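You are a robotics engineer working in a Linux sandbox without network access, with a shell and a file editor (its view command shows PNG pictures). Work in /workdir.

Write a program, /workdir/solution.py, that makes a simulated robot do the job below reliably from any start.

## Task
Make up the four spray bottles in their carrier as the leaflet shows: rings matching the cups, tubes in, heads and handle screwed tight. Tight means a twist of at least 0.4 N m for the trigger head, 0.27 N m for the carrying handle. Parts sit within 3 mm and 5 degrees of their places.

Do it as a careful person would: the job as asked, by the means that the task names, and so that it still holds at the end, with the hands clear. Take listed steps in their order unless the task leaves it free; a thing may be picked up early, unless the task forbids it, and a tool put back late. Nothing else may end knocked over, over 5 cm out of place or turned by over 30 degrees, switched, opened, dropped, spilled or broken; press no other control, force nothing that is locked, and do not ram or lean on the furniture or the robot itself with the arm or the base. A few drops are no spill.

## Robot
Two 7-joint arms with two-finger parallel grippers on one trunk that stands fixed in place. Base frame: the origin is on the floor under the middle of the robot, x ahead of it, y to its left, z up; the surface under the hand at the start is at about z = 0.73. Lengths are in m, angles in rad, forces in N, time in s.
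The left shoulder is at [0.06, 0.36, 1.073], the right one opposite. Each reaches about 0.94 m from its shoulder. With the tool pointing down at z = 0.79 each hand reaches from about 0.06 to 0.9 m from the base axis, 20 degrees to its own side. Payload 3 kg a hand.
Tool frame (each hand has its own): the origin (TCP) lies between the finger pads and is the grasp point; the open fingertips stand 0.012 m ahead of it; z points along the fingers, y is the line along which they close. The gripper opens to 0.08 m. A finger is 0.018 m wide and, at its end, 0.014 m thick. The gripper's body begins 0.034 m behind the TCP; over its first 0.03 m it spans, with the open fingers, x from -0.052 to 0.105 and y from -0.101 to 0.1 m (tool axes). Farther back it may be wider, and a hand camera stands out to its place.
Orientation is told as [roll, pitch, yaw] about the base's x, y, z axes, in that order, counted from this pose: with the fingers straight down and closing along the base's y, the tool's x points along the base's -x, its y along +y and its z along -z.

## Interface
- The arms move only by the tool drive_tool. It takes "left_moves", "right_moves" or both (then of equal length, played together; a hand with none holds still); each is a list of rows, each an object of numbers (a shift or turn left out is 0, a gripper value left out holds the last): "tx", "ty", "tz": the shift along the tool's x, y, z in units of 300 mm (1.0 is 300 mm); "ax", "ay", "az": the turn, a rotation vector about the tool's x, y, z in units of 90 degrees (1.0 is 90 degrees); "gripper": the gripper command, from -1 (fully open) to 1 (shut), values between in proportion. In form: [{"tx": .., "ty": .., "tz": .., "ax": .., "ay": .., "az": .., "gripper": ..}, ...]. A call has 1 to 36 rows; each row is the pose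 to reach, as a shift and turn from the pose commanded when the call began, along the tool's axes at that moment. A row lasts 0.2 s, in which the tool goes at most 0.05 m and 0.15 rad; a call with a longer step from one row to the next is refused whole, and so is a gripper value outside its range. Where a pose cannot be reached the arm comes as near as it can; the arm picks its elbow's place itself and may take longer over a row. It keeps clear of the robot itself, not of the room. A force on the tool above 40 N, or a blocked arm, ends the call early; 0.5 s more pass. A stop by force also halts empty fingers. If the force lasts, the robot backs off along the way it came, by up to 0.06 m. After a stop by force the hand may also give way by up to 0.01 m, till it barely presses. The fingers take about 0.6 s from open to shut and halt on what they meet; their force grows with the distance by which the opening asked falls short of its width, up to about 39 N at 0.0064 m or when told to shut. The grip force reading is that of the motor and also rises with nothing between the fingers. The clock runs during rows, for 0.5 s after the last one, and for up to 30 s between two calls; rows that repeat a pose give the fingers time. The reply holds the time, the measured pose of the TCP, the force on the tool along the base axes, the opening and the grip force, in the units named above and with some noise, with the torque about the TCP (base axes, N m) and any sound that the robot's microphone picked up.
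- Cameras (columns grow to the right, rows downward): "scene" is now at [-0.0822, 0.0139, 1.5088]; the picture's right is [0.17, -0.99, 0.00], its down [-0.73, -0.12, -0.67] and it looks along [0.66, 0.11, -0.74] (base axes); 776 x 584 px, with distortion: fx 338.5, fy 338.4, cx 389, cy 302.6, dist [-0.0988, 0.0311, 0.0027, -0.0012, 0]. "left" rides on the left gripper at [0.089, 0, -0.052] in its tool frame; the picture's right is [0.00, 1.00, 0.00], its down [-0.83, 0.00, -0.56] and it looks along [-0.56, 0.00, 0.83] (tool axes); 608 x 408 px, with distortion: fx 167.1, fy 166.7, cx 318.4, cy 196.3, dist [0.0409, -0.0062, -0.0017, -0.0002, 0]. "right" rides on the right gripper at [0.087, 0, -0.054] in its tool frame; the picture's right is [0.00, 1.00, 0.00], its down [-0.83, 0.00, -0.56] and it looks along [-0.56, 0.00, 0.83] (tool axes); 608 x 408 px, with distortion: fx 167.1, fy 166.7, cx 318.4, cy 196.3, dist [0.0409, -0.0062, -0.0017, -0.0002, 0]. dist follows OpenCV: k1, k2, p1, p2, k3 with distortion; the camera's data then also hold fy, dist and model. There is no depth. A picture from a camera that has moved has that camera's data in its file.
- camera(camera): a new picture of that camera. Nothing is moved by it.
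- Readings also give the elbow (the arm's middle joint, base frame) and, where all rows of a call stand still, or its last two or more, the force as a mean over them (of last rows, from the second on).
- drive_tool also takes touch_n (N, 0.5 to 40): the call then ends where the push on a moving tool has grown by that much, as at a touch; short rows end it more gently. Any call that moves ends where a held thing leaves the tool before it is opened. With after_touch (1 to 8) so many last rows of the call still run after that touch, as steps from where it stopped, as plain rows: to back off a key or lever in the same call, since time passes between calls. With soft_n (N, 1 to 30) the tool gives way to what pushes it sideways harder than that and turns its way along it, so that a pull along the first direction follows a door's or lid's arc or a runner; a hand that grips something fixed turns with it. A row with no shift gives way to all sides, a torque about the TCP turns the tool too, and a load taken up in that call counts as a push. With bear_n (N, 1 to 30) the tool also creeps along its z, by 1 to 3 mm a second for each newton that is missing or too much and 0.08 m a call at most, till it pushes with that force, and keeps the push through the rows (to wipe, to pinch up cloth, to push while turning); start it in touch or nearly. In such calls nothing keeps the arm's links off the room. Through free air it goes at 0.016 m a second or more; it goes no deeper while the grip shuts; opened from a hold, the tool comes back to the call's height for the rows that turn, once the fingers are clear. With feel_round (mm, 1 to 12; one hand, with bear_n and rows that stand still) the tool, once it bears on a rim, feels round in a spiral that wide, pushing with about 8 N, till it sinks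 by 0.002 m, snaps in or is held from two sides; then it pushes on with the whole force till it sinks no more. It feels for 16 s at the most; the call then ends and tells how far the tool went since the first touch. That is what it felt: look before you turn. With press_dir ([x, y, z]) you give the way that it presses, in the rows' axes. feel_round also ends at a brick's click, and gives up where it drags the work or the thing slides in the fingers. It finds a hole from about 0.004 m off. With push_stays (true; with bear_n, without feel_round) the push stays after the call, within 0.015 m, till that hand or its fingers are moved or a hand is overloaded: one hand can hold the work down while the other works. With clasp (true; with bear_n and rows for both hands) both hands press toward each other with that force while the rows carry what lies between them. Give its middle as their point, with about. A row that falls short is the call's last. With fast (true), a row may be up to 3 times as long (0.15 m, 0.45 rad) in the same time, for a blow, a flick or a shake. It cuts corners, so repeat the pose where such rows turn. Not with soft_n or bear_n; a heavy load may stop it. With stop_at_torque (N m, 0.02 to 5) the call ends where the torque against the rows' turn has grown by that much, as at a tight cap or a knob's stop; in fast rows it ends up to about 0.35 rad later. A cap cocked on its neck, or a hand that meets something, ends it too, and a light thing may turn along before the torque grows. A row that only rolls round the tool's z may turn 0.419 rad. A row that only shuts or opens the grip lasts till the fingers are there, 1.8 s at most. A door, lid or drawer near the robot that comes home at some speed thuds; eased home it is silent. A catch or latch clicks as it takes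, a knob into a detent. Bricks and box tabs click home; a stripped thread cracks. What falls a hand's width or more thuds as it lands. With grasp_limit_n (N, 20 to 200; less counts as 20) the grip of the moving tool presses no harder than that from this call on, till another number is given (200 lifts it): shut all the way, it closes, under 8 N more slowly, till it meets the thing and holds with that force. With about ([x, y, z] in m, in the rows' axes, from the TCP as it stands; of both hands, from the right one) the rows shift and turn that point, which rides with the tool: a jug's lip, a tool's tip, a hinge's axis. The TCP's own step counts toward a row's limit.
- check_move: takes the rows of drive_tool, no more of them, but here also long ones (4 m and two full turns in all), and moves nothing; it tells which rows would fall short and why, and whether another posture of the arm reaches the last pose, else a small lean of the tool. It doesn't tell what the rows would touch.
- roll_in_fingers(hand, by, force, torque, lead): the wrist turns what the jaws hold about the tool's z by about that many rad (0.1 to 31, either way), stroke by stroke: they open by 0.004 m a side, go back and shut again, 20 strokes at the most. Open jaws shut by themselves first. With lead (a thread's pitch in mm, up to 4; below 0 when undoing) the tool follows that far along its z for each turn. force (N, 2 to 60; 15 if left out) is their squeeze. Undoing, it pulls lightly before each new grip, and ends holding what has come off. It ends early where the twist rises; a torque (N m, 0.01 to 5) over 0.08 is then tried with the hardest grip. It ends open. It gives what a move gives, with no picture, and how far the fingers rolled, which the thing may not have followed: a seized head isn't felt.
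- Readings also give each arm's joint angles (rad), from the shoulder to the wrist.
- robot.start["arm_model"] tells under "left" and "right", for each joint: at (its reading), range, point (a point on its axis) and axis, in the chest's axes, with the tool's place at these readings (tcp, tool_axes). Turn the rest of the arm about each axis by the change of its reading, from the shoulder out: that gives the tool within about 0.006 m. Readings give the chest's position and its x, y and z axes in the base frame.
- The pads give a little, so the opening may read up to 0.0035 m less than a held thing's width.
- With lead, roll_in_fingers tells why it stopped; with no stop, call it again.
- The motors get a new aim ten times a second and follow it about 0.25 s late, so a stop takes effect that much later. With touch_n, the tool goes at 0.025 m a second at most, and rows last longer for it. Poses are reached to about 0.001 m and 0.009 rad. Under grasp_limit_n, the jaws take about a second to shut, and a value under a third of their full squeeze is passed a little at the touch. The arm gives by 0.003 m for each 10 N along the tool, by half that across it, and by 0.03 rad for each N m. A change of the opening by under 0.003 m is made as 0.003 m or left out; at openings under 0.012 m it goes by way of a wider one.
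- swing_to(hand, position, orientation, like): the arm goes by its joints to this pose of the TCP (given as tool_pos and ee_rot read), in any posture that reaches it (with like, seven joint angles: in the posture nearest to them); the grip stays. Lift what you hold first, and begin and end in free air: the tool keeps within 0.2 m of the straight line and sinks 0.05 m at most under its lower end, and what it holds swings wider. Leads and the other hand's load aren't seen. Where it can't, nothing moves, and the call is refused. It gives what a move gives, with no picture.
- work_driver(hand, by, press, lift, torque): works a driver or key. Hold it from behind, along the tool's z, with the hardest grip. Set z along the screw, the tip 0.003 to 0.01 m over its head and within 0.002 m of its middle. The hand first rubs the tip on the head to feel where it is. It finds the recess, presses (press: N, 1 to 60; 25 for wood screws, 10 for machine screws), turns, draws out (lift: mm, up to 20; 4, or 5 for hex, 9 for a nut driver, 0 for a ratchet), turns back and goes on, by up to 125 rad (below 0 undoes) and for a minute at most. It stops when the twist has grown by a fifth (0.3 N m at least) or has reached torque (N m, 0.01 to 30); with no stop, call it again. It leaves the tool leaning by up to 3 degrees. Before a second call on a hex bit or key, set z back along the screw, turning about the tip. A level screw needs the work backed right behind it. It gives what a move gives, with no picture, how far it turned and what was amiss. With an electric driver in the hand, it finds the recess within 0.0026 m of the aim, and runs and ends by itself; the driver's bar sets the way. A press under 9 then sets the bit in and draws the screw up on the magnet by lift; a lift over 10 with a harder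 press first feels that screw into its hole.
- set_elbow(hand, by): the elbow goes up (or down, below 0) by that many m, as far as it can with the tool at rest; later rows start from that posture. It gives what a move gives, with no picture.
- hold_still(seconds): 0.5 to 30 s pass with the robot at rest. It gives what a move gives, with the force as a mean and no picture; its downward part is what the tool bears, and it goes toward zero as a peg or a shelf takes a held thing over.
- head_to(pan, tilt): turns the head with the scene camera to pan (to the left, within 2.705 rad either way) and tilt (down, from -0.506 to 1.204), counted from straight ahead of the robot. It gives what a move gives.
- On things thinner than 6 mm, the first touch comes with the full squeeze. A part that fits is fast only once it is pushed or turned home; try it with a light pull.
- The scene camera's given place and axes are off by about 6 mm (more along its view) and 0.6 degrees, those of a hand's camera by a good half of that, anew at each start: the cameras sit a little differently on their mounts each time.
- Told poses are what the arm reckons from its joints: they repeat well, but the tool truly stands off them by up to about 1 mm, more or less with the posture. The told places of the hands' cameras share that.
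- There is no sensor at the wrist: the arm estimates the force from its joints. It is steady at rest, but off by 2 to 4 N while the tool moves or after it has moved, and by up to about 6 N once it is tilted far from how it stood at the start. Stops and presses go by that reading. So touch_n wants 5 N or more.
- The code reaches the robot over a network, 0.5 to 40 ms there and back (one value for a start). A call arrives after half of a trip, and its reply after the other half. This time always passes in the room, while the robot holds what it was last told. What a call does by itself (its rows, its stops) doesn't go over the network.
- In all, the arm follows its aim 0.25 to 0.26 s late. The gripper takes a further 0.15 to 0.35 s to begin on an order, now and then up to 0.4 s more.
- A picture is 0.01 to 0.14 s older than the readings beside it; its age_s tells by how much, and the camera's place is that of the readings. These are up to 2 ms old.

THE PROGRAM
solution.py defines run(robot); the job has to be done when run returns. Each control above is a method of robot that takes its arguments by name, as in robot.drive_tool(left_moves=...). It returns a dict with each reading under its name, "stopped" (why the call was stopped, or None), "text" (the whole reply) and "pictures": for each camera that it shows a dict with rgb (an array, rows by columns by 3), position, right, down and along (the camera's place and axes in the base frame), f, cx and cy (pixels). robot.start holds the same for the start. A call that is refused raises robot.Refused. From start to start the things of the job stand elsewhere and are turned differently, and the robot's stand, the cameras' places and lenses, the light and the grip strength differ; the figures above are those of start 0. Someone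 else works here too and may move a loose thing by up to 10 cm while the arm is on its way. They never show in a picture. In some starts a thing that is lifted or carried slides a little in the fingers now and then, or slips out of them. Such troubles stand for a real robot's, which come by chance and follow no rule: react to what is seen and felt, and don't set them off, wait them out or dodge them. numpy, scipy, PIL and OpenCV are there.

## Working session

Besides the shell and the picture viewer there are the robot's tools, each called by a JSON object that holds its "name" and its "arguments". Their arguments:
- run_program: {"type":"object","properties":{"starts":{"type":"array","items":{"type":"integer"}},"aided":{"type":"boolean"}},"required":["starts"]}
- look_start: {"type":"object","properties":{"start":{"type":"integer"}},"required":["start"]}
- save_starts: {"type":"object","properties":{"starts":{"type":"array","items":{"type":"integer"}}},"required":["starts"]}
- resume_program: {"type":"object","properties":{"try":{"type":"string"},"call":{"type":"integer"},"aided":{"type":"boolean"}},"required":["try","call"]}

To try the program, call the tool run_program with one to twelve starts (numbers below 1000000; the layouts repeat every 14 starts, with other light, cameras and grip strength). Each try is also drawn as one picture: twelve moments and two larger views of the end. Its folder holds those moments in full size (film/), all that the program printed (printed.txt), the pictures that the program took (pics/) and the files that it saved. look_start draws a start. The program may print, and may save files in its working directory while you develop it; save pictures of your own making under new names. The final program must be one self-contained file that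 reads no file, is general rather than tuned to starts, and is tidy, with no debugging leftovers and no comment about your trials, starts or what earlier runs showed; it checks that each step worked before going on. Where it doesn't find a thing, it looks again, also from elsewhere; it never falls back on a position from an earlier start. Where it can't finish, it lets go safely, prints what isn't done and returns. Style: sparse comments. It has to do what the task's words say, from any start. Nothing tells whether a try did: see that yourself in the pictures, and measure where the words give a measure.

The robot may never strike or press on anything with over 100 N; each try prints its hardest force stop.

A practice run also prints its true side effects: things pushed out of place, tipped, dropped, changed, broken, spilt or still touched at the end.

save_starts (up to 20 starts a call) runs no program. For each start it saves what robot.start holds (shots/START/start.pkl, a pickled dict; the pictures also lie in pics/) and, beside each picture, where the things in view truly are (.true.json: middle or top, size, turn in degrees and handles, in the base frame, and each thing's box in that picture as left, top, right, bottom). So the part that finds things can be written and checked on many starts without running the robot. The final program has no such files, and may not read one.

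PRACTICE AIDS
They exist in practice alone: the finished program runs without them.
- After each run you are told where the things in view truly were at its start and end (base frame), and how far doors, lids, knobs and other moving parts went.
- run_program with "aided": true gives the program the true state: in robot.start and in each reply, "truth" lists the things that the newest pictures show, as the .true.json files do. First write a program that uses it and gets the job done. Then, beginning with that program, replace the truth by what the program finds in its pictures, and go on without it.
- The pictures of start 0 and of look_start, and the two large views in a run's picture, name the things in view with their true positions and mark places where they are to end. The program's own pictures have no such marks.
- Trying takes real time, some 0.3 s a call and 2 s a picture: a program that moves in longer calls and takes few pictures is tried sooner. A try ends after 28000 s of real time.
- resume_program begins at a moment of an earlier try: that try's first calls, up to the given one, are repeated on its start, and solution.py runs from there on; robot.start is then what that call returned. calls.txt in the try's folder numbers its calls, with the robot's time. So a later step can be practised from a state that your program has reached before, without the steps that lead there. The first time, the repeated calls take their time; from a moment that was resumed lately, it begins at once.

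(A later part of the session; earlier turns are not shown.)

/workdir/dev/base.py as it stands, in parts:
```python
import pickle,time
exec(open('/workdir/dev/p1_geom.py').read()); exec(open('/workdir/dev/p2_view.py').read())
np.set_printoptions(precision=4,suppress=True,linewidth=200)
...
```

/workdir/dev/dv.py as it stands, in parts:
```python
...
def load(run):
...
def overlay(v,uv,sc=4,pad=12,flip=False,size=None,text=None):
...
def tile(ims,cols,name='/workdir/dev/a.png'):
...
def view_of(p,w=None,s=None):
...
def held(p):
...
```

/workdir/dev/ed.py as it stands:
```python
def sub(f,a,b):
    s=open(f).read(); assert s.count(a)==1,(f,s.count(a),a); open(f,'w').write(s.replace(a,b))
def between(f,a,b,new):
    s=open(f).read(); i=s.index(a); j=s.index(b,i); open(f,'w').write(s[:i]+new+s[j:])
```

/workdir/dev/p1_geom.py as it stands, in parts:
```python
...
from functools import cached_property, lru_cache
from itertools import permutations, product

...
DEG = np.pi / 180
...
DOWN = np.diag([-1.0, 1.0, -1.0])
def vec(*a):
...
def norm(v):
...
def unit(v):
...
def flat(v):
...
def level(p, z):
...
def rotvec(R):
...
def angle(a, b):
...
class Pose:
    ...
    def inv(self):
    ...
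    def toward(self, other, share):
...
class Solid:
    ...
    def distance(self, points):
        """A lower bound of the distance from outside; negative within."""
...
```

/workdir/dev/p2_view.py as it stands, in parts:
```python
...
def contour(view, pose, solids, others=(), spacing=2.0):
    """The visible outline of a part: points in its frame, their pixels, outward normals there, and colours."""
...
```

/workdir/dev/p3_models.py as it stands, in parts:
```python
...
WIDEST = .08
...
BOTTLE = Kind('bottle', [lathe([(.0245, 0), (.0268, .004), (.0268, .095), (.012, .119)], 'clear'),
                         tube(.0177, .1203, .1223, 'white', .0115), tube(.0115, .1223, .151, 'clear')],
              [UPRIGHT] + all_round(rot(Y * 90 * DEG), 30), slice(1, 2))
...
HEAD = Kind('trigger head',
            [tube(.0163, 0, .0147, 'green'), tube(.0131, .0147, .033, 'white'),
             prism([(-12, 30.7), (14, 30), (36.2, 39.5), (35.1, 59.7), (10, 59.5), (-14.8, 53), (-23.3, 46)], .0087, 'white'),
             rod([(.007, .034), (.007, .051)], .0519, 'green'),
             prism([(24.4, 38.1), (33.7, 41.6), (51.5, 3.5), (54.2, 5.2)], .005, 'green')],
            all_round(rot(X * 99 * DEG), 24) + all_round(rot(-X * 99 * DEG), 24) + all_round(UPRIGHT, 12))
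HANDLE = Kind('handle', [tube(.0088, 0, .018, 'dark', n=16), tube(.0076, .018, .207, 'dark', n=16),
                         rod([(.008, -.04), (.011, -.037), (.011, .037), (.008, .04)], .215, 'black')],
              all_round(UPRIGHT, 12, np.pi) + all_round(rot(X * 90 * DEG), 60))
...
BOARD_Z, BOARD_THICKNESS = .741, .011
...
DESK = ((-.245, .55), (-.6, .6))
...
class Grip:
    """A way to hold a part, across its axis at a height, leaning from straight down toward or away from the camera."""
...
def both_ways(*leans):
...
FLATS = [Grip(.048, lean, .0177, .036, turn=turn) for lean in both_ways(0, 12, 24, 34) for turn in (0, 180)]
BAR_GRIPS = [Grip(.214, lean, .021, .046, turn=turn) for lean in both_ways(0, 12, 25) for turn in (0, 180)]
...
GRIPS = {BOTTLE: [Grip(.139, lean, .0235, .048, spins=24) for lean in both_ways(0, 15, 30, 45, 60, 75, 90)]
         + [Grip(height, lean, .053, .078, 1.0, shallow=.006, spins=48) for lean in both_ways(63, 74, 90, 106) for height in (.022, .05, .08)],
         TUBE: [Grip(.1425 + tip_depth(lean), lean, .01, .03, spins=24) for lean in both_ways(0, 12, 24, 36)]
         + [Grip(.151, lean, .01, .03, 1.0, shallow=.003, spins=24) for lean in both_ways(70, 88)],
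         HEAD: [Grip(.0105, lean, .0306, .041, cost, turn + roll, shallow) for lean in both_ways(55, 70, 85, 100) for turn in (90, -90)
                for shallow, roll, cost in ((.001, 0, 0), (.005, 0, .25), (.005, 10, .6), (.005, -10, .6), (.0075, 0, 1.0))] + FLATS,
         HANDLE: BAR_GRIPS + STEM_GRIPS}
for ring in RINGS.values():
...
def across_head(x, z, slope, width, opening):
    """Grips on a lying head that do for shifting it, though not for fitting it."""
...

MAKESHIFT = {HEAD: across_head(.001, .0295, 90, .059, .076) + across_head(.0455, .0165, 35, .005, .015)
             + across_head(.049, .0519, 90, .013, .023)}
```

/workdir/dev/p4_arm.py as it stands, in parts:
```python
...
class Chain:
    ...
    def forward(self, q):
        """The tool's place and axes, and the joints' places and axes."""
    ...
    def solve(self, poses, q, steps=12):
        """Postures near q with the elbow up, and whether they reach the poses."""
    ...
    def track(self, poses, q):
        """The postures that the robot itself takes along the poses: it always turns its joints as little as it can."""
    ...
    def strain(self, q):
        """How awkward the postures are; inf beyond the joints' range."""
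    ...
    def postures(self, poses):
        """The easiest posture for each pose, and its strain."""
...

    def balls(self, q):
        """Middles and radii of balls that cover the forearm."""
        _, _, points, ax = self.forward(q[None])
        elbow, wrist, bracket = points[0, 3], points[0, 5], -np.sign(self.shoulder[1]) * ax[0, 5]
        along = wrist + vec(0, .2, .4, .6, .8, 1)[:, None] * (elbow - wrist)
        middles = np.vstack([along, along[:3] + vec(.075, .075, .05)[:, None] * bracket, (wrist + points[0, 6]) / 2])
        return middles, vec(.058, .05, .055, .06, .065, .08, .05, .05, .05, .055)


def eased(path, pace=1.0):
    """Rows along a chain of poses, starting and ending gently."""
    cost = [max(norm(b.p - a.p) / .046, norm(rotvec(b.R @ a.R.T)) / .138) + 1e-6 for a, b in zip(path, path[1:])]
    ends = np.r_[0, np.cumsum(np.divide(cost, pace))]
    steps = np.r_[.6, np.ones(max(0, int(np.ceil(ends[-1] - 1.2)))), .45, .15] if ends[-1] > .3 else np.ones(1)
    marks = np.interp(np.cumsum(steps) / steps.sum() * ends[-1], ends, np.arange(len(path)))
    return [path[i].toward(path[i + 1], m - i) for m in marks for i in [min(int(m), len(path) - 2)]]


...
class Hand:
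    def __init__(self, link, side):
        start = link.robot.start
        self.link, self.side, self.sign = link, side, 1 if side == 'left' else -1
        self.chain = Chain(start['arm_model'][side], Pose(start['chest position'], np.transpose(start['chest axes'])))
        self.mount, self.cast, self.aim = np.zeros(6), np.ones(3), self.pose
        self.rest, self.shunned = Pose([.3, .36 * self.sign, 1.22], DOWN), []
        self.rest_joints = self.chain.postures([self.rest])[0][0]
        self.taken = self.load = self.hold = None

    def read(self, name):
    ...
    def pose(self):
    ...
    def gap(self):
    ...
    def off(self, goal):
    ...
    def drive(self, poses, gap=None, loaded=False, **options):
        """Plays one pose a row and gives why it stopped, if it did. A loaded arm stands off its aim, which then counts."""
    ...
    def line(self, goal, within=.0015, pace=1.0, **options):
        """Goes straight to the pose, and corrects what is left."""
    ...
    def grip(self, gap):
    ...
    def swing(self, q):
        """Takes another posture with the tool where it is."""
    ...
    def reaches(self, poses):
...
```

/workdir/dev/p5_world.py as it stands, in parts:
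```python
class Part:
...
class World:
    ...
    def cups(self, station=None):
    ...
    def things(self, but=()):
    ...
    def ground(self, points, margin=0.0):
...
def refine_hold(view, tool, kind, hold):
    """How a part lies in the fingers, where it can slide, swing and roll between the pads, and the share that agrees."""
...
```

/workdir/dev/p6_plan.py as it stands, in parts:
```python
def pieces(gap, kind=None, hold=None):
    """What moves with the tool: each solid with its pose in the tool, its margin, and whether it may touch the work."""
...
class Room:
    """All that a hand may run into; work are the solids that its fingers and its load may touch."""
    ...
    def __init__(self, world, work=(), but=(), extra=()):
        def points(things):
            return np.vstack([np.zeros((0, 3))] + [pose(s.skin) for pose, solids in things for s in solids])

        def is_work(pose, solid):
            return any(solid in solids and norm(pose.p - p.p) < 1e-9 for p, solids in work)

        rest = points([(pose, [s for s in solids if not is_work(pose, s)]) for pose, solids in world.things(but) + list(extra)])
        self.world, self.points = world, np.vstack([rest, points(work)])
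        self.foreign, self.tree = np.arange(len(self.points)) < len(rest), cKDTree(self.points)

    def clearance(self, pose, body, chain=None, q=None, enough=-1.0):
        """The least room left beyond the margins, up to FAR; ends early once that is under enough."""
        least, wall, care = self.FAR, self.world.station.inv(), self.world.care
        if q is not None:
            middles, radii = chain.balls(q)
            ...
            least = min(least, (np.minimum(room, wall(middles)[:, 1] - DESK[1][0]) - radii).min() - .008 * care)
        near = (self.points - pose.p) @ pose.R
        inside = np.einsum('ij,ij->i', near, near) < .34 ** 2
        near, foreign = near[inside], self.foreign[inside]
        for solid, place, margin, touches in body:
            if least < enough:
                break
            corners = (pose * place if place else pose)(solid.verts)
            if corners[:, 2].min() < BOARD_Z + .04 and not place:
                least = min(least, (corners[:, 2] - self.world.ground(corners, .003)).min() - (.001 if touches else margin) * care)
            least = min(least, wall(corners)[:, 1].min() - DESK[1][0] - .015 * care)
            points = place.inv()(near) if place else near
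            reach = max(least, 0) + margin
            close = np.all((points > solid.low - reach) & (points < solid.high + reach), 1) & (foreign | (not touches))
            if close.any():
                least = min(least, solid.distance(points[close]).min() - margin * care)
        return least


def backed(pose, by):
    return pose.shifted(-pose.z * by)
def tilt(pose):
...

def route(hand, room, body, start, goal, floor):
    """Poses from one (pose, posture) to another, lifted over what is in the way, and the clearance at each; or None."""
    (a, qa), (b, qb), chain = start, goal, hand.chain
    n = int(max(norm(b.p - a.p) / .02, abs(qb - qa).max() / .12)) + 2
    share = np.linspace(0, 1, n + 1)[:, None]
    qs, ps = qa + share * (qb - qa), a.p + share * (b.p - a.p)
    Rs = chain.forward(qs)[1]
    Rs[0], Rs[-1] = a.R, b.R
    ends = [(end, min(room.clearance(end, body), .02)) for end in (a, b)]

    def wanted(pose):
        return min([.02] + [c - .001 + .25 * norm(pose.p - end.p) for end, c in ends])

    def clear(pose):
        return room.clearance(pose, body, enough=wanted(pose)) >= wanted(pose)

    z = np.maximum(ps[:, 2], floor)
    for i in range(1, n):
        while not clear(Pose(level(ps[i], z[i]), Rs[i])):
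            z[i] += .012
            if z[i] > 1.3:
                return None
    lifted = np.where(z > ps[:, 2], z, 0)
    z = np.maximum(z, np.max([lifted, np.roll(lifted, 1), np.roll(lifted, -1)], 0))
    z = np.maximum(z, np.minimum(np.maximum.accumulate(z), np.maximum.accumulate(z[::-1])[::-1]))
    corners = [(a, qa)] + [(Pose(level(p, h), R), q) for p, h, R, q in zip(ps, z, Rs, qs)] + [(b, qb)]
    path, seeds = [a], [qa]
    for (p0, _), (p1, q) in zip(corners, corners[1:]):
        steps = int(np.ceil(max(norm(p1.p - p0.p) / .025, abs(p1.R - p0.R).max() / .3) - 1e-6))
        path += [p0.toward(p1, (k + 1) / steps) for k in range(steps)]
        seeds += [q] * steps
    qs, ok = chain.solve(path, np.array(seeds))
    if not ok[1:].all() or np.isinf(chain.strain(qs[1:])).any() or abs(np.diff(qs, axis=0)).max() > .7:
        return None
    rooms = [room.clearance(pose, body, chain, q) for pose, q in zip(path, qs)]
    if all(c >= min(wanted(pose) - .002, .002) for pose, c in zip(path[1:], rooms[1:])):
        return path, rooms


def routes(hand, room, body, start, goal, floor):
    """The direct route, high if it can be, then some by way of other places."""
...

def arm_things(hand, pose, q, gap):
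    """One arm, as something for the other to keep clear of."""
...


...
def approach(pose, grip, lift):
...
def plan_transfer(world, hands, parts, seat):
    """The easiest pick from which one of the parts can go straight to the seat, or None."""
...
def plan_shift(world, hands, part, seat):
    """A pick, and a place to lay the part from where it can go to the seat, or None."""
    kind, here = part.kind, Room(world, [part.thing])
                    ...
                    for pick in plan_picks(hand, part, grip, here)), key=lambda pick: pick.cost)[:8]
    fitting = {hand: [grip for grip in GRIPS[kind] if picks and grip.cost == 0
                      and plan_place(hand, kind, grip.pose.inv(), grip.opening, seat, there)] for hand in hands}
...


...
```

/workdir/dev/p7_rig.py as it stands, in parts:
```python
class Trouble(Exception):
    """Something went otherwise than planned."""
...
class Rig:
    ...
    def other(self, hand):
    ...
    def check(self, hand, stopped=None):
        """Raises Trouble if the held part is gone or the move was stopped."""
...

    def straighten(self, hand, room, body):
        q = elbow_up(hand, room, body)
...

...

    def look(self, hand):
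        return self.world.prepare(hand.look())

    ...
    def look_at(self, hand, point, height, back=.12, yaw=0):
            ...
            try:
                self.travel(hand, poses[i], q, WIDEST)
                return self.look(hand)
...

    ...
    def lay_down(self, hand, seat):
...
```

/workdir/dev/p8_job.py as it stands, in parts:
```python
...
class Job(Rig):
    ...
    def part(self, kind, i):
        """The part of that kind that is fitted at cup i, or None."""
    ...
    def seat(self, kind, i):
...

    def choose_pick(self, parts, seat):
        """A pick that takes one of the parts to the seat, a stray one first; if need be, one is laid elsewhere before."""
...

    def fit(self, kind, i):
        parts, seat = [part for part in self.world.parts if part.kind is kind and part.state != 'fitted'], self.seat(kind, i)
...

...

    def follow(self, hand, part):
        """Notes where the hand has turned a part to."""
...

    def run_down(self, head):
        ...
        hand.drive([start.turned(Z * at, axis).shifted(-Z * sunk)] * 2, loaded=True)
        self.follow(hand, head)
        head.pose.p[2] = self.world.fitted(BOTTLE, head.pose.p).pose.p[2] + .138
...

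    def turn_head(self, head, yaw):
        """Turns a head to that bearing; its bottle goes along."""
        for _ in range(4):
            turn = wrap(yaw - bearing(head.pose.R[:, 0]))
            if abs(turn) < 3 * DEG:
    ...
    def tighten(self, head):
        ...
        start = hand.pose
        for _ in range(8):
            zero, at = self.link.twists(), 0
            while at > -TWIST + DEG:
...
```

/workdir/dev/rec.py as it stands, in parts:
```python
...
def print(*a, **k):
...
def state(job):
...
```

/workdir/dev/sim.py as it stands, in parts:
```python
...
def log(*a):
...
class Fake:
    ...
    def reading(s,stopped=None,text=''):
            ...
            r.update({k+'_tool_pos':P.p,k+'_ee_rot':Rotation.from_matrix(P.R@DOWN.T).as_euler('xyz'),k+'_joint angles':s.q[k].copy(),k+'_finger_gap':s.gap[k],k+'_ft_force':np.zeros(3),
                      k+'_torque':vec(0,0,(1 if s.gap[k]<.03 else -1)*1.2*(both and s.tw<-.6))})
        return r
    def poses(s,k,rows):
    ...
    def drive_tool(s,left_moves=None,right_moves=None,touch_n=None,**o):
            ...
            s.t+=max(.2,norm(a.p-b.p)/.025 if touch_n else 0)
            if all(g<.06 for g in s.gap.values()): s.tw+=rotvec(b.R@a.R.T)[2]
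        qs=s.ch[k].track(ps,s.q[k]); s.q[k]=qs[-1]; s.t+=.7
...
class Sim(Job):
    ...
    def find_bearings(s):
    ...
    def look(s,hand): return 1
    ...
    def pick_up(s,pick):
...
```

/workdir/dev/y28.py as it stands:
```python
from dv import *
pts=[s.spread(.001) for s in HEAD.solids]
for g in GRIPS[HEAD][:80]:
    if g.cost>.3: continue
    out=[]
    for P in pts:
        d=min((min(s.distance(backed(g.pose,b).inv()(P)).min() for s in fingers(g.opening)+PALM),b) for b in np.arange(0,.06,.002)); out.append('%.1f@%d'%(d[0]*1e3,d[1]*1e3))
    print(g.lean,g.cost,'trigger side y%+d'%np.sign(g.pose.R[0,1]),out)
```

```bash
cd /workdir/dev; cp -r /workdir/dev /tmp/dev_bak_$(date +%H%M) 2>/dev/null; cat > e3.py <<'E'
from ed import *
sub('p1_geom.py','from itertools import permutations, product','from itertools import permutations, product, takewhile')
between('p4_arm.py','    def balls(self, q):','\n\ndef eased','''    def poses(self, qs):
        return [Pose(p, R) for p, R in zip(*self.forward(np.array(qs))[:2])]

    def balls(self, q):
        """Middles and radii of balls that cover the elbow and the forearm."""
        _, _, (points,), (ax,) = self.forward(q[None])
        elbow, wrist, bracket = points[3], points[5], -np.sign(self.shoulder[1]) * ax[5]
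        along = wrist + vec(0, .2, .4, .6, .8, 1)[:, None] * (elbow - wrist)
        middles = np.vstack([along, along[:3] + vec(.075, .075, .05)[:, None] * bracket, (wrist + points[6]) / 2,
                             elbow + .055 * ax[3], elbow - .055 * ax[3], points[2] + ax[2] * ((elbow - points[2]) @ ax[2])])
        return middles, vec(.058, .05, .055, .06, .065, .08, .05, .05, .05, .055, .06, .06, .07)
''')
sub('p4_arm.py',"Pose([.3, .36 * self.sign, 1.22], DOWN), []","Pose([.53, .36 * self.sign, 1.23], DOWN), []")
between('p6_plan.py','        near = (self.points - pose.p) @ pose.R','        return least\n\n\ndef backed','''        for solid, place, margin, touches in body:
            if least < enough:
                break
            frame, reach = pose * place if place else pose, max(least, 0) + margin
            corners = frame(solid.verts)
            if corners[:, 2].min() < BOARD_Z + .04 and not place:
                least = min(least, (corners[:, 2] - self.world.ground(corners, .003)).min() - (.001 if touches else margin) * care)
            least = min(least, wall(corners)[:, 1].min() - DESK[1][0] - .015 * care)
            points, tree = self.clouds[touches]
            points = frame.inv()(points[tree.query_ball_point(frame(solid.middle), solid.radius + reach, return_sorted=False)])
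            points = points[np.all((points > solid.low - reach) & (points < solid.high + reach), 1)]
            if len(points):
                least = min(least, solid.distance(points).min() - margin * care)
''')
sub('p6_plan.py','''        self.foreign, self.tree = np.arange(len(self.points)) < len(rest), cKDTree(self.points)
''','''        self.clouds = [(cloud, cKDTree(cloud, 64, False, balanced_tree=False)) for cloud in (self.points, rest)]
        self.tree = self.clouds[0][1]
''')
between('p6_plan.py','def route(hand','def arm_things','''def route(hand, room, body, start, goal, floor):
    """Steps (pose, posture, clearance) from one (pose, posture) to another, lifted over what is in the way; or None."""
    (a, qa), (b, qb), chain = start, goal, hand.chain
    n = int(max(norm(b.p - a.p) / .02, abs(qb - qa).max() / .12)) + 2
    share = np.linspace(0, 1, n + 1)[:, None]
    qs, ps = qa + share * (qb - qa), a.p + share * (b.p - a.p)
    Rs = chain.forward(qs)[1]
    Rs[0], Rs[-1] = a.R, b.R
    ends = [(end, min(room.clearance(end, body), .02)) for end in (a, b)]

    def wanted(pose):
        return min([.02] + [c - .001 + .25 * norm(pose.p - end.p) for end, c in ends])

    def clear(pose):
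        return room.clearance(pose, body, enough=wanted(pose)) >= wanted(pose)

    z = np.maximum(ps[:, 2], floor)
    for i in range(1, n):
        while not clear(Pose(level(ps[i], z[i]), Rs[i])):
            z[i] += .012
            if z[i] > 1.3:
                return None
    lifted = np.where(z > ps[:, 2], z, 0)
    z = np.maximum(z, np.max([lifted, np.roll(lifted, 1), np.roll(lifted, -1)], 0))
    z = np.maximum(z, np.minimum(np.maximum.accumulate(z), np.maximum.accumulate(z[::-1])[::-1]))
    corners = [(a, qa)] + [(Pose(level(p, h), R), q) for p, h, R, q in zip(ps, z, Rs, qs)] + [(b, qb)]
    path, seeds = [a], [qa]
    for (p0, _), (p1, q) in zip(corners, corners[1:]):
        count = int(np.ceil(max(norm(p1.p - p0.p) / .025, abs(p1.R - p0.R).max() / .3) - 1e-6))
        path += [p0.toward(p1, (k + 1) / count) for k in range(count)]
        seeds += [q] * count
    qs, ok = chain.solve(path, np.array(seeds))
    if not ok[1:].all() or np.isinf(chain.strain(qs[1:])).any() or abs(np.diff(qs, axis=0)).max() > .7:
        return None
    steps = [(pose, q, room.clearance(pose, body, chain, q)) for pose, q in zip(path, qs)]
    if all(c >= min(wanted(pose) - .002, .002) for pose, _, c in steps[1:]):
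        return steps


def wander(hand, room, body, start, goal, seed):
    """A route found by two random trees of postures that grow toward each other, with its corners cut; or None."""
    chain, random = hand.chain, np.random.default_rng(seed)
    trees = [[[(pose, q, room.clearance(pose, body, chain, q))]] for pose, q in (start, goal)]
    ends = [tree[0][0] for tree in trees]

    def step(pose, q):
        wanted = min([.012] + [c - .001 + .1 * norm(pose.p - end.p) for end, _, c in ends])
        clearance = room.clearance(pose, body, chain, q, wanted)
        return clearance >= wanted and pose.p[0] > min(.3, start[0].p[0], goal[0].p[0]) - .02 and (pose, q, clearance)

    def reach(a, b, most=None):
        """The steps from posture a toward b as far as they are clear, and whether they get there."""
        qs = np.linspace(a, b, int(norm((b - a) * LEVERS) / .02) + 2)[1:]
        steps = list(takewhile(bool, map(step, chain.poses(qs[:most]), qs)))
        return steps, len(steps) == len(qs)

    def grow(tree, target, most=None):
        branch = min(tree, key=lambda branch: norm((branch[-1][1] - target) * LEVERS))
        steps, there = reach(branch[-1][1], target, most)
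        tree += [branch + steps[:i + 1] for i in range(len(steps))[::-4]][::-1]
        return branch + steps, there

    low, high = chain.range[:, 0] + .1, chain.range[:, 1] - .1
    low[3] = .8
    for turn in range(500):
        target = random.normal(start[1] + random.random() * (goal[1] - start[1]), .5).clip(low, high) * (1, 1, 0, 1, 1, 1, 1)
        mine, _ = grow(trees[turn % 2], target, 12)
        theirs, met = grow(trees[1 - turn % 2], mine[-1][1])
        if met:
            steps = (mine + theirs[-2::-1])[::-1 if turn % 2 else 1]
            for _ in range(30):
                i, j = sorted(random.choice(len(steps), 2, False))
                cut, there = reach(steps[i][1], steps[j][1])
                steps = steps[:i + 1] + cut + steps[j + 1:] if there else steps
            return steps + ends[1:]


def routes(hand, room, body, start, goal, floor):
    """The direct route, high if it can be, then some by way of other places, then any."""
    yield from (route(hand, room, body, start, goal, z) for z in sorted({floor, 0}, reverse=True))
    (a, qa), (b, qb) = start, goal
    for p in ((a.p + b.p) / 2, a.p, b.p):
        for share in (1, 0):
            seed = qa + share * (qb - qa)
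            via = Pose(p + .12 * unit(flat(hand.chain.shoulder - p)) + .07 * Z, hand.chain.poses([seed])[0].R)
            (q,), (ok,) = hand.chain.solve([via], seed, 20)
            if ok and room.clearance(via, body, hand.chain, q) > .008:
                first = route(hand, room, body, start, (via, q), 0)
                second = first and route(hand, room, body, (via, q), goal, 0)
                yield second and first + second[1:]
    yield from (wander(hand, room, body, start, goal, seed) for seed in range(3))


def swings(hand, room, body, steps, drift):
    """The steps at which the arm has to swing back to its planned posture, from which its elbow drifts; None if it can't keep clear."""
    chain, q, found = hand.chain, hand.joints, []
    least = min(room.clearance(hand.pose, (), chain, q), 0)

    def fine(q, pose, planned, clearance):
        return (abs(q - planned).max() < max(1.2, abs(hand.joints - steps[0][1]).max() + .3) and chain.strain(q) < chain.strain(planned) + .8
                and room.clearance(pose, (), chain, q) > min(least, clearance) - .002)

    def can_swing(q, pose, planned, clearance):
        qs = np.linspace(q, planned, 3 + int(5 * abs(q - planned).max()))[1:-1]
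        return all(room.clearance(p, body) > min(.008, clearance - .002 + 2 * norm(p.p - pose.p)) and room.clearance(p, (), chain, q) > least - .002
                   for p, q in zip(chain.poses(qs), qs))

    while True:
        at = found[-1] if found else 0
        ahead = [(q, *step) for q, step in zip(chain.track([step[0] for step in steps[at:]], q), steps[at:])]
        good = ahead[:1] + list(takewhile(lambda state: fine(*state), ahead[1:]))
        drifts = [abs(state[0] - state[2]).max() for state in good]
        if len(good) == len(ahead) and drifts[-1] < drift:
            return found
        last = next((i for i in range(len(good))[::-1] if .1 < drifts[i] and can_swing(*good[i])), None)
        if last is None:
            return found if len(good) == len(ahead) else None
        found.append(at + last)
        q = good[last][2]


''')
sub('p6_plan.py','def route(hand, room, body, start, goal, floor):','LEVERS = vec(.7, .7, .3, .5, .25, .3, .12)\n\n\ndef route(hand, room, body, start, goal, floor):')
between('p7_rig.py','    def straighten(self','    def look(self, hand)','''    def follow(self, hand, steps, gap):
        """Drives along a route, slowly where it is narrow or bends."""
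        path, _, rooms = zip(*steps)
        ways = unit(np.diff([pose.p for pose in path], axis=0))
        bends = np.r_[1, np.sum(ways[1:] * ways[:-1], 1), 1] < .7
        pace = np.clip(np.array(rooms) / .03, .3, .75 if hand.load else 1) * np.where(bends, .6, 1)
        self.check(hand, hand.drive(eased(path, np.minimum(pace[1:], pace[:-1])), gap))

    def travel(self, hand, goal, seed, gap=None, alone=True, drift=.25):
        """Takes the hand to a pose, in a posture within drift of one near seed, clear of all that is known."""
        if alone:
            self.park(self.other(hand))
        room, q = self.room(hand), hand.chain.solve([goal], seed)[0][0]
        body = pieces(hand.gap, hand.load.kind, hand.hold) if hand.load else pieces(max(hand.gap, gap or 0))
        floor = BOARD_Z + .19 if not hand.load and norm(flat(goal.p - hand.pose.p)) > .04 else 0
        for number, steps in enumerate(routes(hand, room, body, (hand.pose, hand.joints), (goal, q), floor)):
            stops = steps and swings(hand, room, body, steps, drift)
            log('route', number, steps and len(steps), stops)
            if stops is not None and hand.reaches([step[0] for step in steps[1:]]):
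                for first, last in zip([0] + stops, stops + [len(steps) - 1]):
                    if last > first:
                        self.follow(hand, steps[first:last + 1], gap)
                    if stops and stops[0] == last:
                        self.check(hand, hand.swing(steps[stops.pop(0)][1]))
                log('arrived', hand.joints, q)
                return hand.off(goal) > .004 and self.line(hand, goal)
        hand.shunned.append(goal)
        raise Trouble(f'the {hand.side} hand finds no way')

    def park(self, hand):
        if hand.off(hand.rest) > .02:
            self.travel(hand, hand.rest, hand.rest_joints, alone=False, drift=.7)

''')
sub('p7_rig.py','self.travel(hand, poses[i], q, WIDEST)','self.travel(hand, poses[i], q, WIDEST, drift=.7)')
s=open('p8_job.py').read().replace('self.follow(','self.note_turn(').replace('def follow(','def note_turn('); open('p8_job.py','w').write(s)
sub('p3_models.py','''MAKESHIFT = {HEAD: across_head(.001, .0295, 90, .059, .076) + across_head(.0455, .0165, 35, .005, .015)
             + across_head(.049, .0519, 90, .013, .023)}''','''MAKESHIFT = {HEAD: across_head(.001, .0295, 90, .059, .076) + across_head(.0455, .0165, 35, .005, .015)
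             + across_head(.049, .0519, 90, .013, .023),
             BOTTLE: [Grip(height, lean, .053, .074, 1.2, shallow=.003, spins=48) for lean in both_ways(55, 114, 122, 132) for height in (.02, .045, .08)]}''')
E
python3 e3.py; python3 z3.py | head -4
(timeout 560 python3 sim.py 0,2 > /tmp/a.txt 2>&1 &  V=1 timeout 560 python3 sim.py 3 > /tmp/b.txt 2>&1; wait); cat /tmp/a.txt; grep -v "^   \[\|^!!" /tmp/b.txt
```

```text
63001
0.0005965602397918702
0.00024652838706970217
0.0002760791778564453
L0 t1908 cpu87 worst(np.float64(0.0077), 'right', 'screw_handle handle 0') {'fit': 483, 'run_down': 302, 'tighten': 602, 'aim_nozzle': 133, 'screw_handle': 219}
      t625 tighten: trigger head at the blue cup: the head does not come tight
      t1207 tighten: trigger head at the red cup: the head does not come tight
      t1535 tighten: trigger head at the yellow cup: the head does not come tight
L2 t267 cpu57 worst(0.03, 'left', '') {'fit': 68}
      t132 fit: bottle at the red cup: no hand can take one
      t152 fit: bottle at the red cup: no hand can take one
      t171 fit: bottle at the red cup: no hand can take one
      t190 fit: bottle at the red cup: no hand can take one
      t209 fit: bottle at the red cup: no hand can take one
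      t228 fit: bottle at the red cup: no hand can take one
      t248 fit: bottle at the red cup: no hand can take one
      t267 fit: bottle at the red cup: no hand can take one
      t267 not done: fit: bottle at the red cup; fit: blue ring at the blue cup; fit: green ring at the green cup; fit: red ring at the red cup; fit: yellow ring at the yellow 
L3 t1725 cpu75 worst(np.float64(0.0206), 'left', 'fit bottle 2') {'fit': 531, 'run_down': 301, 'tighten': 494, 'aim_nozzle': 104, 'screw_handle': 227}
```

```bash
cd /workdir/dev; python3 - <<'E'
from ed import *
sub('sim.py',"if all(g<.06 for g in s.gap.values()): s.tw+=rotvec(b.R@a.R.T)[2]","if all(g<.06 for g in s.gap.values()) and job.hands[0].taken and job.hands[1].taken: s.tw+=rotvec(b.R@a.R.T)[2]")
sub('sim.py',"(both and s.tw<-.6)","(both and s.tw<-.7)")
E
cat > z2.py <<'E'
from sim import *
import warnings; warnings.simplefilter('ignore')
n=int(sys.argv[1]); job=Sim(n); job.find_bearings(); w=job.world; h=job.hands[0]
b=[p for p in w.parts if p.kind is BOTTLE and not p.upright][0]
w.parts=[p for p in w.parts if p.kind is not BOTTLE or p is b]+[Part(BOTTLE,c[0],'fitted') for c in [w.cups()[i] for i in (0,1,3)]]
print(b.middle,b.pose.z,w.leaflet[0][0].p, w.leaflet[0][0].R[:,1],[ (p.pose.p,p.pose.R[:,0]) for p in w.parts if p.kind is HANDLE])
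room=Room(w,[b.thing]); w.care=.4
for g in GRIPS[BOTTLE]+MAKESHIFT[BOTTLE]:
    poses=[b.pose*v for v in g.variants]; ok=[p for p in poses if tilt(p)<1]
    if not ok or g.lean>0: continue
    qs,st=h.chain.postures(ok); out=[]
    for p,q,s in zip(ok,qs,st):
        if np.isfinite(s):
            stops=approach(p,g,.03); Q,okk=h.chain.solve([x for x,_ in stops],q,8)
            hand=min(room.clearance(x,bd) for x,bd in stops); arm=min(room.clearance(x,(),h.chain,qq) for (x,_),qq in zip(stops,Q))
            out.append((round(min(hand,arm),4),round(hand,4),round(arm,4),round(p.z[1],2),okk.tolist()))
    if out: print(g.lean,round(g.pose.p[2],3),*max(out))
E
python3 z2.py 2 | cut -c1-220
```

```text
[0.8308 0.4253 0.7563] [ 0.9992 -0.0387  0.0028] [0.7573 0.11   0.73  ] [0.0781 0.9969 0.    ] [(array([0.6391, 0.4402, 0.74  ]), array([ 1.    ,  0.0053, -0.0073]))]
-106 0.02 -0.0131 -0.0131 -0.0015 0.57 [True, True, True, True]
-106 0.048 -0.0143 -0.013 -0.0143 -0.6 [True, True, True, True]
-106 0.078 -0.0153 -0.0129 -0.0153 -0.6 [True, True, True, True]
-90 0.022 -0.0059 -0.0029 -0.0059 0.38 [True, True, True, True]
-90 0.05 -0.006 -0.0059 -0.006 -0.5 [True, True, True, True]
-90 0.08 -0.0096 -0.0096 -0.0035 0.13 [True, True, True, True]
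-74 0.024 -0.001 -0.001 0.0081 0.14 [True, True, True, True]
-132 0.018 -0.018 -0.018 -0.0113 0.17 [True, True, True, True]
-132 0.043 -0.0179 -0.0179 -0.0033 0.17 [True, True, True, True]
-132 0.078 -0.0126 -0.0126 0.011 0.17 [True, True, True, True]
-122 0.018 -0.0294 -0.0294 -0.0221 0.09 [True, True, True, True]
-122 0.043 -0.0307 -0.0197 -0.0307 0.5 [True, True, True, True]
-122 0.078 -0.0261 -0.0261 -0.0163 -0.02 [True, True, True, True]
-114 0.019 -0.0177 -0.0161 -0.0177 0.54 [True, True, True, True]
-114 0.044 -0.016 -0.016 -0.0158 0.54 [True, True, True, True]
-114 0.079 -0.0251 -0.0251 -0.0101 0.54 [True, True, True, True]
```

```bash
cd /workdir/dev; cat >> sim.py <<'E'
E
cat > blame.py <<'E'
from sim import *
def blame(w,pose,body,work=(),but=(),extra=()):
    out=[]
    names=['fixture']+['cup']*4+['leaflet','foot'][:len(w.leaflet)]+[p.kind.name for p in w.parts if p not in but]+['arm']*len(extra)
    for k,(solid,place,margin,touches) in enumerate(body):
        fr=pose*place if place else pose; c=fr(solid.verts)
        if not place: out.append(((c[:,2]-w.ground(c,.003)).min()-(.001 if touches else margin)*w.care,k,'ground'))
        for nm,(P,ss) in zip(names,w.things(but)+list(extra)):
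            if touches and any(P is x[0] for x in work): continue
            out.append((min(solid.distance(fr.inv()(P(s.skin))).min() for s in ss)-margin*w.care,k,nm))
    d,k,nm=min(out); return round(d,4),k,nm
E
cat > z2.py <<'E'
from blame import *
import warnings; warnings.simplefilter('ignore')
n=int(sys.argv[1]); job=Sim(n); job.find_bearings(); w=job.world; h=job.hands[0]
b=[p for p in w.parts if p.kind is BOTTLE and not p.upright][0]
w.parts=[p for p in w.parts if p.kind is not BOTTLE or p is b]+[Part(BOTTLE,c[0],'fitted') for c in [w.cups()[i] for i in (0,1,3)]]
room=Room(w,[b.thing]); w.care=.4
for lean in (66,74,82,-66,-74,-82):
  for ht in (.015,.03):
    g=Grip(ht,lean,.053,.068,shallow=.005,spins=48)
    ok=[p for p in [b.pose*v for v in g.variants] if tilt(p)<1 and -.4<p.z[1]<.2]
    qs,st=h.chain.postures(ok); out=[]
    for p,q,s in zip(ok,qs,st):
        if np.isfinite(s):
            stops=approach(p,g,.03); Q,okk=h.chain.solve([x for x,_ in stops],q,8)
            arm=min(room.clearance(x,(),h.chain,qq) for (x,_),qq in zip(stops,Q))
            out.append('%.2f %s arm%.3f'%(p.z[1],min(blame(w,x,bd,[b.thing]) for x,bd in stops),arm))
    print(lean,ht,*out)
E
python3 z2.py 2 | sed 's/np.float64//g' | cut -c1-260
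```

```text
66 0.015
66 0.03
74 0.015 -0.36 ((-0.0011), 8, 'ground') arm-0.009 -0.24 ((0.0043), 0, 'bottle') arm-0.010 -0.11 ((0.0041), 0, 'bottle') arm-0.007 0.01 ((0.0038), 0, 'bottle') arm0.000 0.14 ((0.003), 0, 'leaflet') arm0.009
74 0.03 0.01 ((0.0036), 0, 'bottle') arm-0.005 0.14 ((-0.0054), 0, 'leaflet') arm0.006
82 0.015 -0.37 ((-0.0002), 8, 'ground') arm-0.006 -0.25 ((0.0054), 8, 'ground') arm-0.018 -0.12 ((0.0072), 0, 'bottle') arm-0.023 0.01 ((0.007), 0, 'bottle') arm-0.022 0.13 ((0.0073), 0, 'bottle') arm-0.015
82 0.03 -0.37 ((-0.0001), 8, 'ground') arm-0.007 -0.25 ((0.0055), 8, 'ground') arm-0.009 -0.12 ((0.0078), 0, 'bottle') arm-0.010 0.01 ((0.0064), 0, 'leaflet') arm-0.009 0.13 ((-0.0001), 0, 'leaflet') arm-0.003
-66 0.015
-66 0.03
-74 0.015 0.01 ((0.0038), 0, 'bottle') arm0.000 0.14 ((0.003), 0, 'leaflet') arm0.009 -0.36 ((-0.0011), 6, 'ground') arm-0.009 -0.24 ((0.0043), 0, 'bottle') arm-0.010 -0.11 ((0.0041), 0, 'bottle') arm-0.007
-74 0.03 0.01 ((0.0036), 0, 'bottle') arm-0.005 0.14 ((-0.0054), 0, 'leaflet') arm0.005
-82 0.015 0.01 ((0.007), 0, 'bottle') arm-0.022 0.13 ((0.0073), 0, 'bottle') arm-0.015 -0.37 ((-0.0002), 6, 'ground') arm-0.006 -0.25 ((0.0054), 6, 'ground') arm-0.018 -0.12 ((0.0072), 0, 'bottle') arm-0.023
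-82 0.03 0.01 ((0.0064), 0, 'leaflet') arm-0.009 0.13 ((-0.0001), 0, 'leaflet') arm-0.003 -0.37 ((-0.0001), 6, 'ground') arm-0.007 -0.25 ((0.0055), 6, 'ground') arm-0.009 -0.12 ((0.0078), 0, 'bottle') arm-0.010
```

```bash
cd /workdir/dev; cat > e3.py <<'E'
from ed import *
sub('p3_models.py',"[Grip(height, lean, .053, .074, 1.2, shallow=.003, spins=48) for lean in both_ways(55, 114, 122, 132) for height in (.02, .045, .08)]}",
"""[Grip(height, lean, .053, .068, 1.2, shallow=.005, spins=48)
                      for lean in both_ways(55, 66, 74, 82, 98, 116) for height in (.014, .035, .06, .085)]}""")
between('p8_job.py','    def choose_pick(self','    def fit(self','''    def shift(self, parts, seat):
        """Lays one of the parts where it can be taken to the seat from; tells whether there was a way."""
        plan = next(filter(None, (plan_shift(self.world, self.hands, part, seat) for part in parts)), None)
        if plan:
            log('shift', plan[0].part.kind.name, plan[1].pose.p)
            self.pick_up(plan[0])
            self.lay_down(plan[0].hand, plan[1])
        return bool(plan)

    def choose_pick(self, parts, seat):
        """A pick that takes one of the parts to the seat, a stray one first; if need be, one is laid elsewhere before, or the handle is."""
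        groups = [[part] for part in parts if part.state == 'stray'] + [parts]
        for group, care in product(groups, (1.0, .4)):
            self.world.care = care
            pick = plan_transfer(self.world, self.hands, group, seat)
            pick = pick or self.shift(group, seat) and plan_transfer(self.world, self.hands, group, seat)
            if pick:
                return pick
        standing = [part for part in self.world.parts if part.kind is HANDLE and part.state == 'home' and part not in parts
                    and any(norm(flat(part.middle - other.middle)) < .35 for other in parts)]
        if self.shift(standing, self.seat(HANDLE, 0)):
            return self.choose_pick(parts, seat)
        raise Trouble('no hand can take one')

''')
E
python3 e3.py
(timeout 580 python3 sim.py 2,1,4,5,6 > /tmp/a.txt 2>&1 &  timeout 580 python3 sim.py 13,12,11,10,9 > /tmp/b.txt 2>&1; wait); cat /tmp/a.txt /tmp/b.txt | sed 's/np.float64//'
```

```text
L2 t1554 cpu84 worst((0.0076), 'right', 'fit trigger head 3') {'fit': 577, 'run_down': 286, 'tighten': 279, 'aim_nozzle': 124, 'screw_handle': 219}
L1 t1471 cpu70 worst((0.012), 'right', 'screw_handle handle 0') {'fit': 497, 'run_down': 285, 'tighten': 269, 'aim_nozzle': 132, 'screw_handle': 221}
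L4 t1466 cpu66 worst((0.011), 'left', 'fit bottle 2') {'fit': 482, 'run_down': 285, 'tighten': 283, 'aim_nozzle': 124, 'screw_handle': 221}
L5 t1443 cpu68 worst((0.024), 'left', 'fit bottle 1') {'fit': 480, 'run_down': 292, 'tighten': 271, 'aim_nozzle': 113, 'screw_handle': 218}
L6 t1537 cpu78 worst((0.0072), 'right', 'screw_handle handle 0') {'fit': 543, 'run_down': 285, 'tighten': 277, 'aim_nozzle': 136, 'screw_handle': 226}
L13 t1651 cpu82 worst(0.03, 'left', '') {'fit': 525, 'run_down': 303, 'tighten': 381, 'aim_nozzle': 129, 'screw_handle': 225}
      t841 tighten: trigger head at the green cup: the head can not be turned that far
L12 t1506 cpu72 worst((0.0155), 'left', 'fit bottle 2') {'fit': 547, 'run_down': 292, 'tighten': 263, 'aim_nozzle': 109, 'screw_handle': 226}
L11 t1476 cpu69 worst(0.03, 'left', '') {'fit': 526, 'run_down': 293, 'tighten': 262, 'aim_nozzle': 106, 'screw_handle': 222}
L10 t1443 cpu61 worst((0.0196), 'left', 'fit bottle 3') {'fit': 488, 'run_down': 297, 'tighten': 252, 'aim_nozzle': 116, 'screw_handle': 226}
L9 t1458 cpu65 worst((0.0277), 'right', 'fit trigger head 1') {'fit': 486, 'run_down': 294, 'tighten': 274, 'aim_nozzle': 111, 'screw_handle': 226}
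```

```bash
cd /workdir/dev; cat > e3.py <<'E'
from ed import *
sub('p3_models.py',"""[Grip(.0105, lean, .0306, .041, cost, turn + roll, shallow) for lean in both_ways(55, 70, 85, 100) for turn in (90, -90)
                for shallow, roll, cost in ((.001, 0, 0), (.005, 0, .25), (.005, 10, .6), (.005, -10, .6), (.0075, 0, 1.0))] + FLATS,""",
"""[Grip(.007, lean, .0306, .0395, cost + .5 * (abs(lean) < 60), turn + roll, shallow) for lean in both_ways(57, 70, 85, 100) for turn in (90, -90)
                for shallow, roll, cost in ((.002, 0, 0), (.005, 0, .25), (.005, 10, .6), (.005, -10, .6), (.0075, 0, 1.0))] + FLATS,""")
sub('p6_plan.py',"if picks and grip.cost == 0","if picks and grip.cost in (0, .5)")
sub('p8_job.py',"""        for _ in range(4):
            turn = wrap""","""        for _ in range(8):
            turn = wrap""")
E
python3 e3.py; sed -i 's/if g.cost>.3: continue/if g.cost not in (0,.5) or g.lean<0: continue/' y28.py; python3 y28.py
(SLIP=.12 nohup python3 sim.py 14,15,16,17,18,19,20,21,22,23,24,25,26,27 > /tmp/c.txt 2>&1 &)
python3 - <<'E'
from dv import *
sh=load('024_start8'); p=sh[60]; print(p['tag'],p['cam']); print(p['truth'][:2])
E
```

```text
57 0.5 trigger side y-1 ['3.5@0', '6.6@0', '5.8@6', '14.6@0', '0.5@0']
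57 0.5 trigger side y+1 ['3.5@0', '6.6@0', '5.8@6', '14.6@0', '0.0@0']
70 0.0 trigger side y-1 ['3.5@0', '6.6@0', '9.6@2', '21.0@0', '1.8@0']
70 0.0 trigger side y+1 ['3.5@0', '6.6@0', '9.6@2', '21.0@0', '1.6@0']
85 0.0 trigger side y-1 ['3.5@0', '6.6@0', '12.9@0', '27.1@0', '3.4@0']
85 0.0 trigger side y+1 ['3.5@0', '6.6@0', '12.9@0', '27.1@0', '3.3@0']
100 0.0 trigger side y-1 ['3.5@0', '6.6@0', '12.1@0', '28.3@0', '4.2@0']
100 0.0 trigger side y+1 ['3.5@0', '6.6@0', '12.1@0', '28.3@0', '4.2@0']
fit trigger head 0 right
[{'name': 'clear bottle', 'centre': [0.542, 0.059, 0.822], 'size': [0.054, 0.054, 0.15], 'yaw': 86.0, 'tilt': 0, 'foot_top_z': [0.747, 0.897]}, {'name': 'red neck ring', 'centre': [0.438, 0.058, 0.874], 'size': [0.042, 0.042, 0.013], 'yaw': 158.0, 'tilt': 0, 'foot_top_z': [0.868, 0.881]}]
```

```bash
cd /workdir/dev; pkill -f sim.py; cat > e3.py <<'E'
from ed import *
between('p3_models.py',"         HEAD: [Grip(.007","         HANDLE: BAR_GRIPS +","""         HEAD: [Grip(.007, lean, .0306, .038, cost + {60: 1.0, 72: .2}.get(abs(lean), 0), turn + roll, shallow)
                for lean in both_ways(60, 72, 85, 100) for turn in (90, -90)
                for shallow, roll, cost in ((.002, 0, 0), (.005, 0, .25), (.005, 10, .6), (.005, -10, .6), (.0075, 0, 1.0))] + FLATS,
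""")
sub('p6_plan.py',"if picks and grip.cost in (0, .5)","if picks and grip.cost <= .2")
E
python3 e3.py; (SLIP=.12 nohup python3 sim.py 13,3,14,15,16,17,18,19,20,21,22,23,24,25,26,27 > /tmp/c.txt 2>&1 &)
cat > z4.py <<'E'
from dv import *
import warnings; warnings.simplefilter('ignore')
name=sys.argv[1]; ims=[]
for run in sys.argv[2].split(','):
    sh=load(run)
    for i,p in enumerate(sh):
        if p['cam']=='scene' or not p.get('state') or p['state']['hands'][p['cam']=='right'][2]!=name: continue
        kind,hold=held(p); v=view_of(p); tool=Pose(*p['pose']); t=time.time()
        h,ag=refine_hold(v,tool,kind,hold); P=tool*h
        T=[x for x in p['truth'] or [] if x['name']==name and norm(vec(*x['centre'])-P(kind.middle))<.04]
        print(run,i,'ag %.2f'%ag,'d',((h.p-hold.p)*1e3).round(1),(rotvec(h.R@hold.R.T)/DEG).round(1),'tilt %.1f'%(angle(P.z,Z)/DEG),T and (T[0]['tilt'],((P(kind.middle)-T[0]['centre'])*1e3).round(1)),'%.1fs'%(time.time()-t))
        ims.append(overlay(v,[contour(v,P,kind.solids)[1]],size=300,text=f'{run[-6:]} {i} {ag:.2f}'))
tile(ims[:24],6)
E
python3 z4.py "trigger head" 024_start8,024_start9,024_start0,023_start3,023_start8
```

```text
024_start8 60 ag 0.39 d [ 1.1 -0.2  0.6] [-0.2  5.5 -0.2] tilt 5.8 (18, array([  8.8, -12.7,  -1.3])) 0.3s
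024_start8 61 ag 0.43 d [-0.8  0.1 -0.5] [-0.2  3.7 -0.2] tilt 3.6 (12, array([  6.9, -10.9,  -1.8])) 0.3s
024_start8 70 ag 0.80 d [-0.   0.7  0.9] [-0.4 -0.1 -0.3] tilt 0.3 (0, array([ 0.3, -0.2,  0.5])) 0.1s
024_start8 77 ag 0.71 d [ 0.7 -0.  -1.6] [ 1.6 -0.9  0.3] tilt 1.2 (2, array([ 1. , -2.1, -0.5])) 0.1s
024_start8 78 ag 0.70 d [ 0.3  0.1 -0.1] [ 0.3 -0.1  0.3] tilt 0.5 (0, array([ 1. , -1.6, -0.2])) 0.1s
024_start8 86 ag 0.66 d [-0.   0.1 -1. ] [-0.3 -1.4  0.5] tilt 1.4 (2, array([-0.7,  1.3, -0.2])) 0.1s
024_start8 101 ag 0.70 d [ 0.2  0.  -2.6] [-3.  -1.3  1.3] tilt 1.1 (1, array([-0.5, -2. ,  0.4])) 0.4s
024_start9 60 ag 0.86 d [-0.3  0.3 -0.2] [-0.  -0.9  0.2] tilt 0.6 (1, array([ 0. , -0.5,  1.7])) 0.1s
024_start9 61 ag 0.91 d [-0.3  0.1 -0.1] [ 0.2 -0.2  0.4] tilt 0.2 (1, array([-0.2, -1.4,  1. ])) 0.1s
024_start9 129 ag 0.70 d [ 1.1  0.2 -2.5] [-0.4 -1.5  0.4] tilt 1.6 (2, array([-0.4,  0.6,  0.4])) 0.1s
024_start9 130 ag 0.69 d [ 0.  -0.2 -0.3] [-0.  -0.2  0.1] tilt 0.3 (1, array([-0.7,  0.3,  1.4])) 0.1s
024_start9 131 ag 0.69 d [-0.3 -0.1  1.1] [-7.  -0.4  2.7] tilt 0.4 (1, array([-0.4,  0.7,  0.6])) 0.1s
024_start9 162 ag 0.90 d [1.3 0.6 0.1] [ 0.3 -0.3 -0.2] tilt 0.6 (0, array([ 1.1, -0.1,  0.7])) 0.1s
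024_start9 163 ag 0.87 d [-0.1 -0.  -0.5] [ 0.1 -0.1  0. ] tilt 0.2 (0, array([1.9, 0.9, 0.4])) 0.1s
024_start9 164 ag 0.86 d [-0.1  0.2 -0.2] [-0.1  0.4  0. ] tilt 0.4 (1, array([1.4, 0.1, 0.3])) 0.1s
024_start9 165 ag 0.90 d [0.3 0.1 0.2] [ 0.1  0.2 -0. ] tilt 0.2 (0, array([1.6, 0.6, 0. ])) 0.1s
024_start9 196 ag 0.63 d [-1.2 -0.4 -0.9] [0.8 1.3 0.2] tilt 1.2 (1, array([ 1.2,  1. , -0.6])) 0.4s
024_start9 197 ag 0.65 d [ 0.3 -0.2 -0.1] [ 0.3 -0.2  0.2] tilt 0.2 (2, array([0.5, 1.1, 0.5])) 0.4s
024_start9 198 ag 0.67 d [ 0.1  0.2 -0.5] [ 0.4 -0.5  0.4] tilt 0.8 (2, array([ 0.8,  1.1, -0.4])) 0.1s
024_start9 199 ag 0.66 d [-0.  -0.2  0.1] [0.3 0.1 0.2] tilt 0.4 (1, array([0.4, 0.6, 0. ])) 0.1s
024_start0 67 ag 0.92 d [-0.3 -0.2  1.5] [ 0.2  0.  -0.2] tilt 0.4 (1, array([0.2, 1.1, 0.8])) 0.1s
024_start0 74 ag 0.97 d [-0.4 -0.3 -1.1] [-1.3 -1.2 -0.3] tilt 1.3 (1, array([ 0.3, -0.9,  0.9])) 0.1s
024_start0 75 ag 0.96 d [0.1 0.2 0.2] [-0.1  0.1 -0.1] tilt 0.3 (1, array([ 0.2, -0.5,  0.5])) 0.1s
024_start0 82 ag 0.65 d [ 0.1 -0.2  0.4] [ 0.1 -0.6  0.2] tilt 0.4 (1, array([-0.3,  0.2,  0.5])) 0.4s
024_start0 145 ag 0.83 d [-1.4  0.1  1.6] [ 1.4 -0.4 -0. ] tilt 0.4 (1, array([-0.6,  0.1,  1.3])) 0.1s
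```

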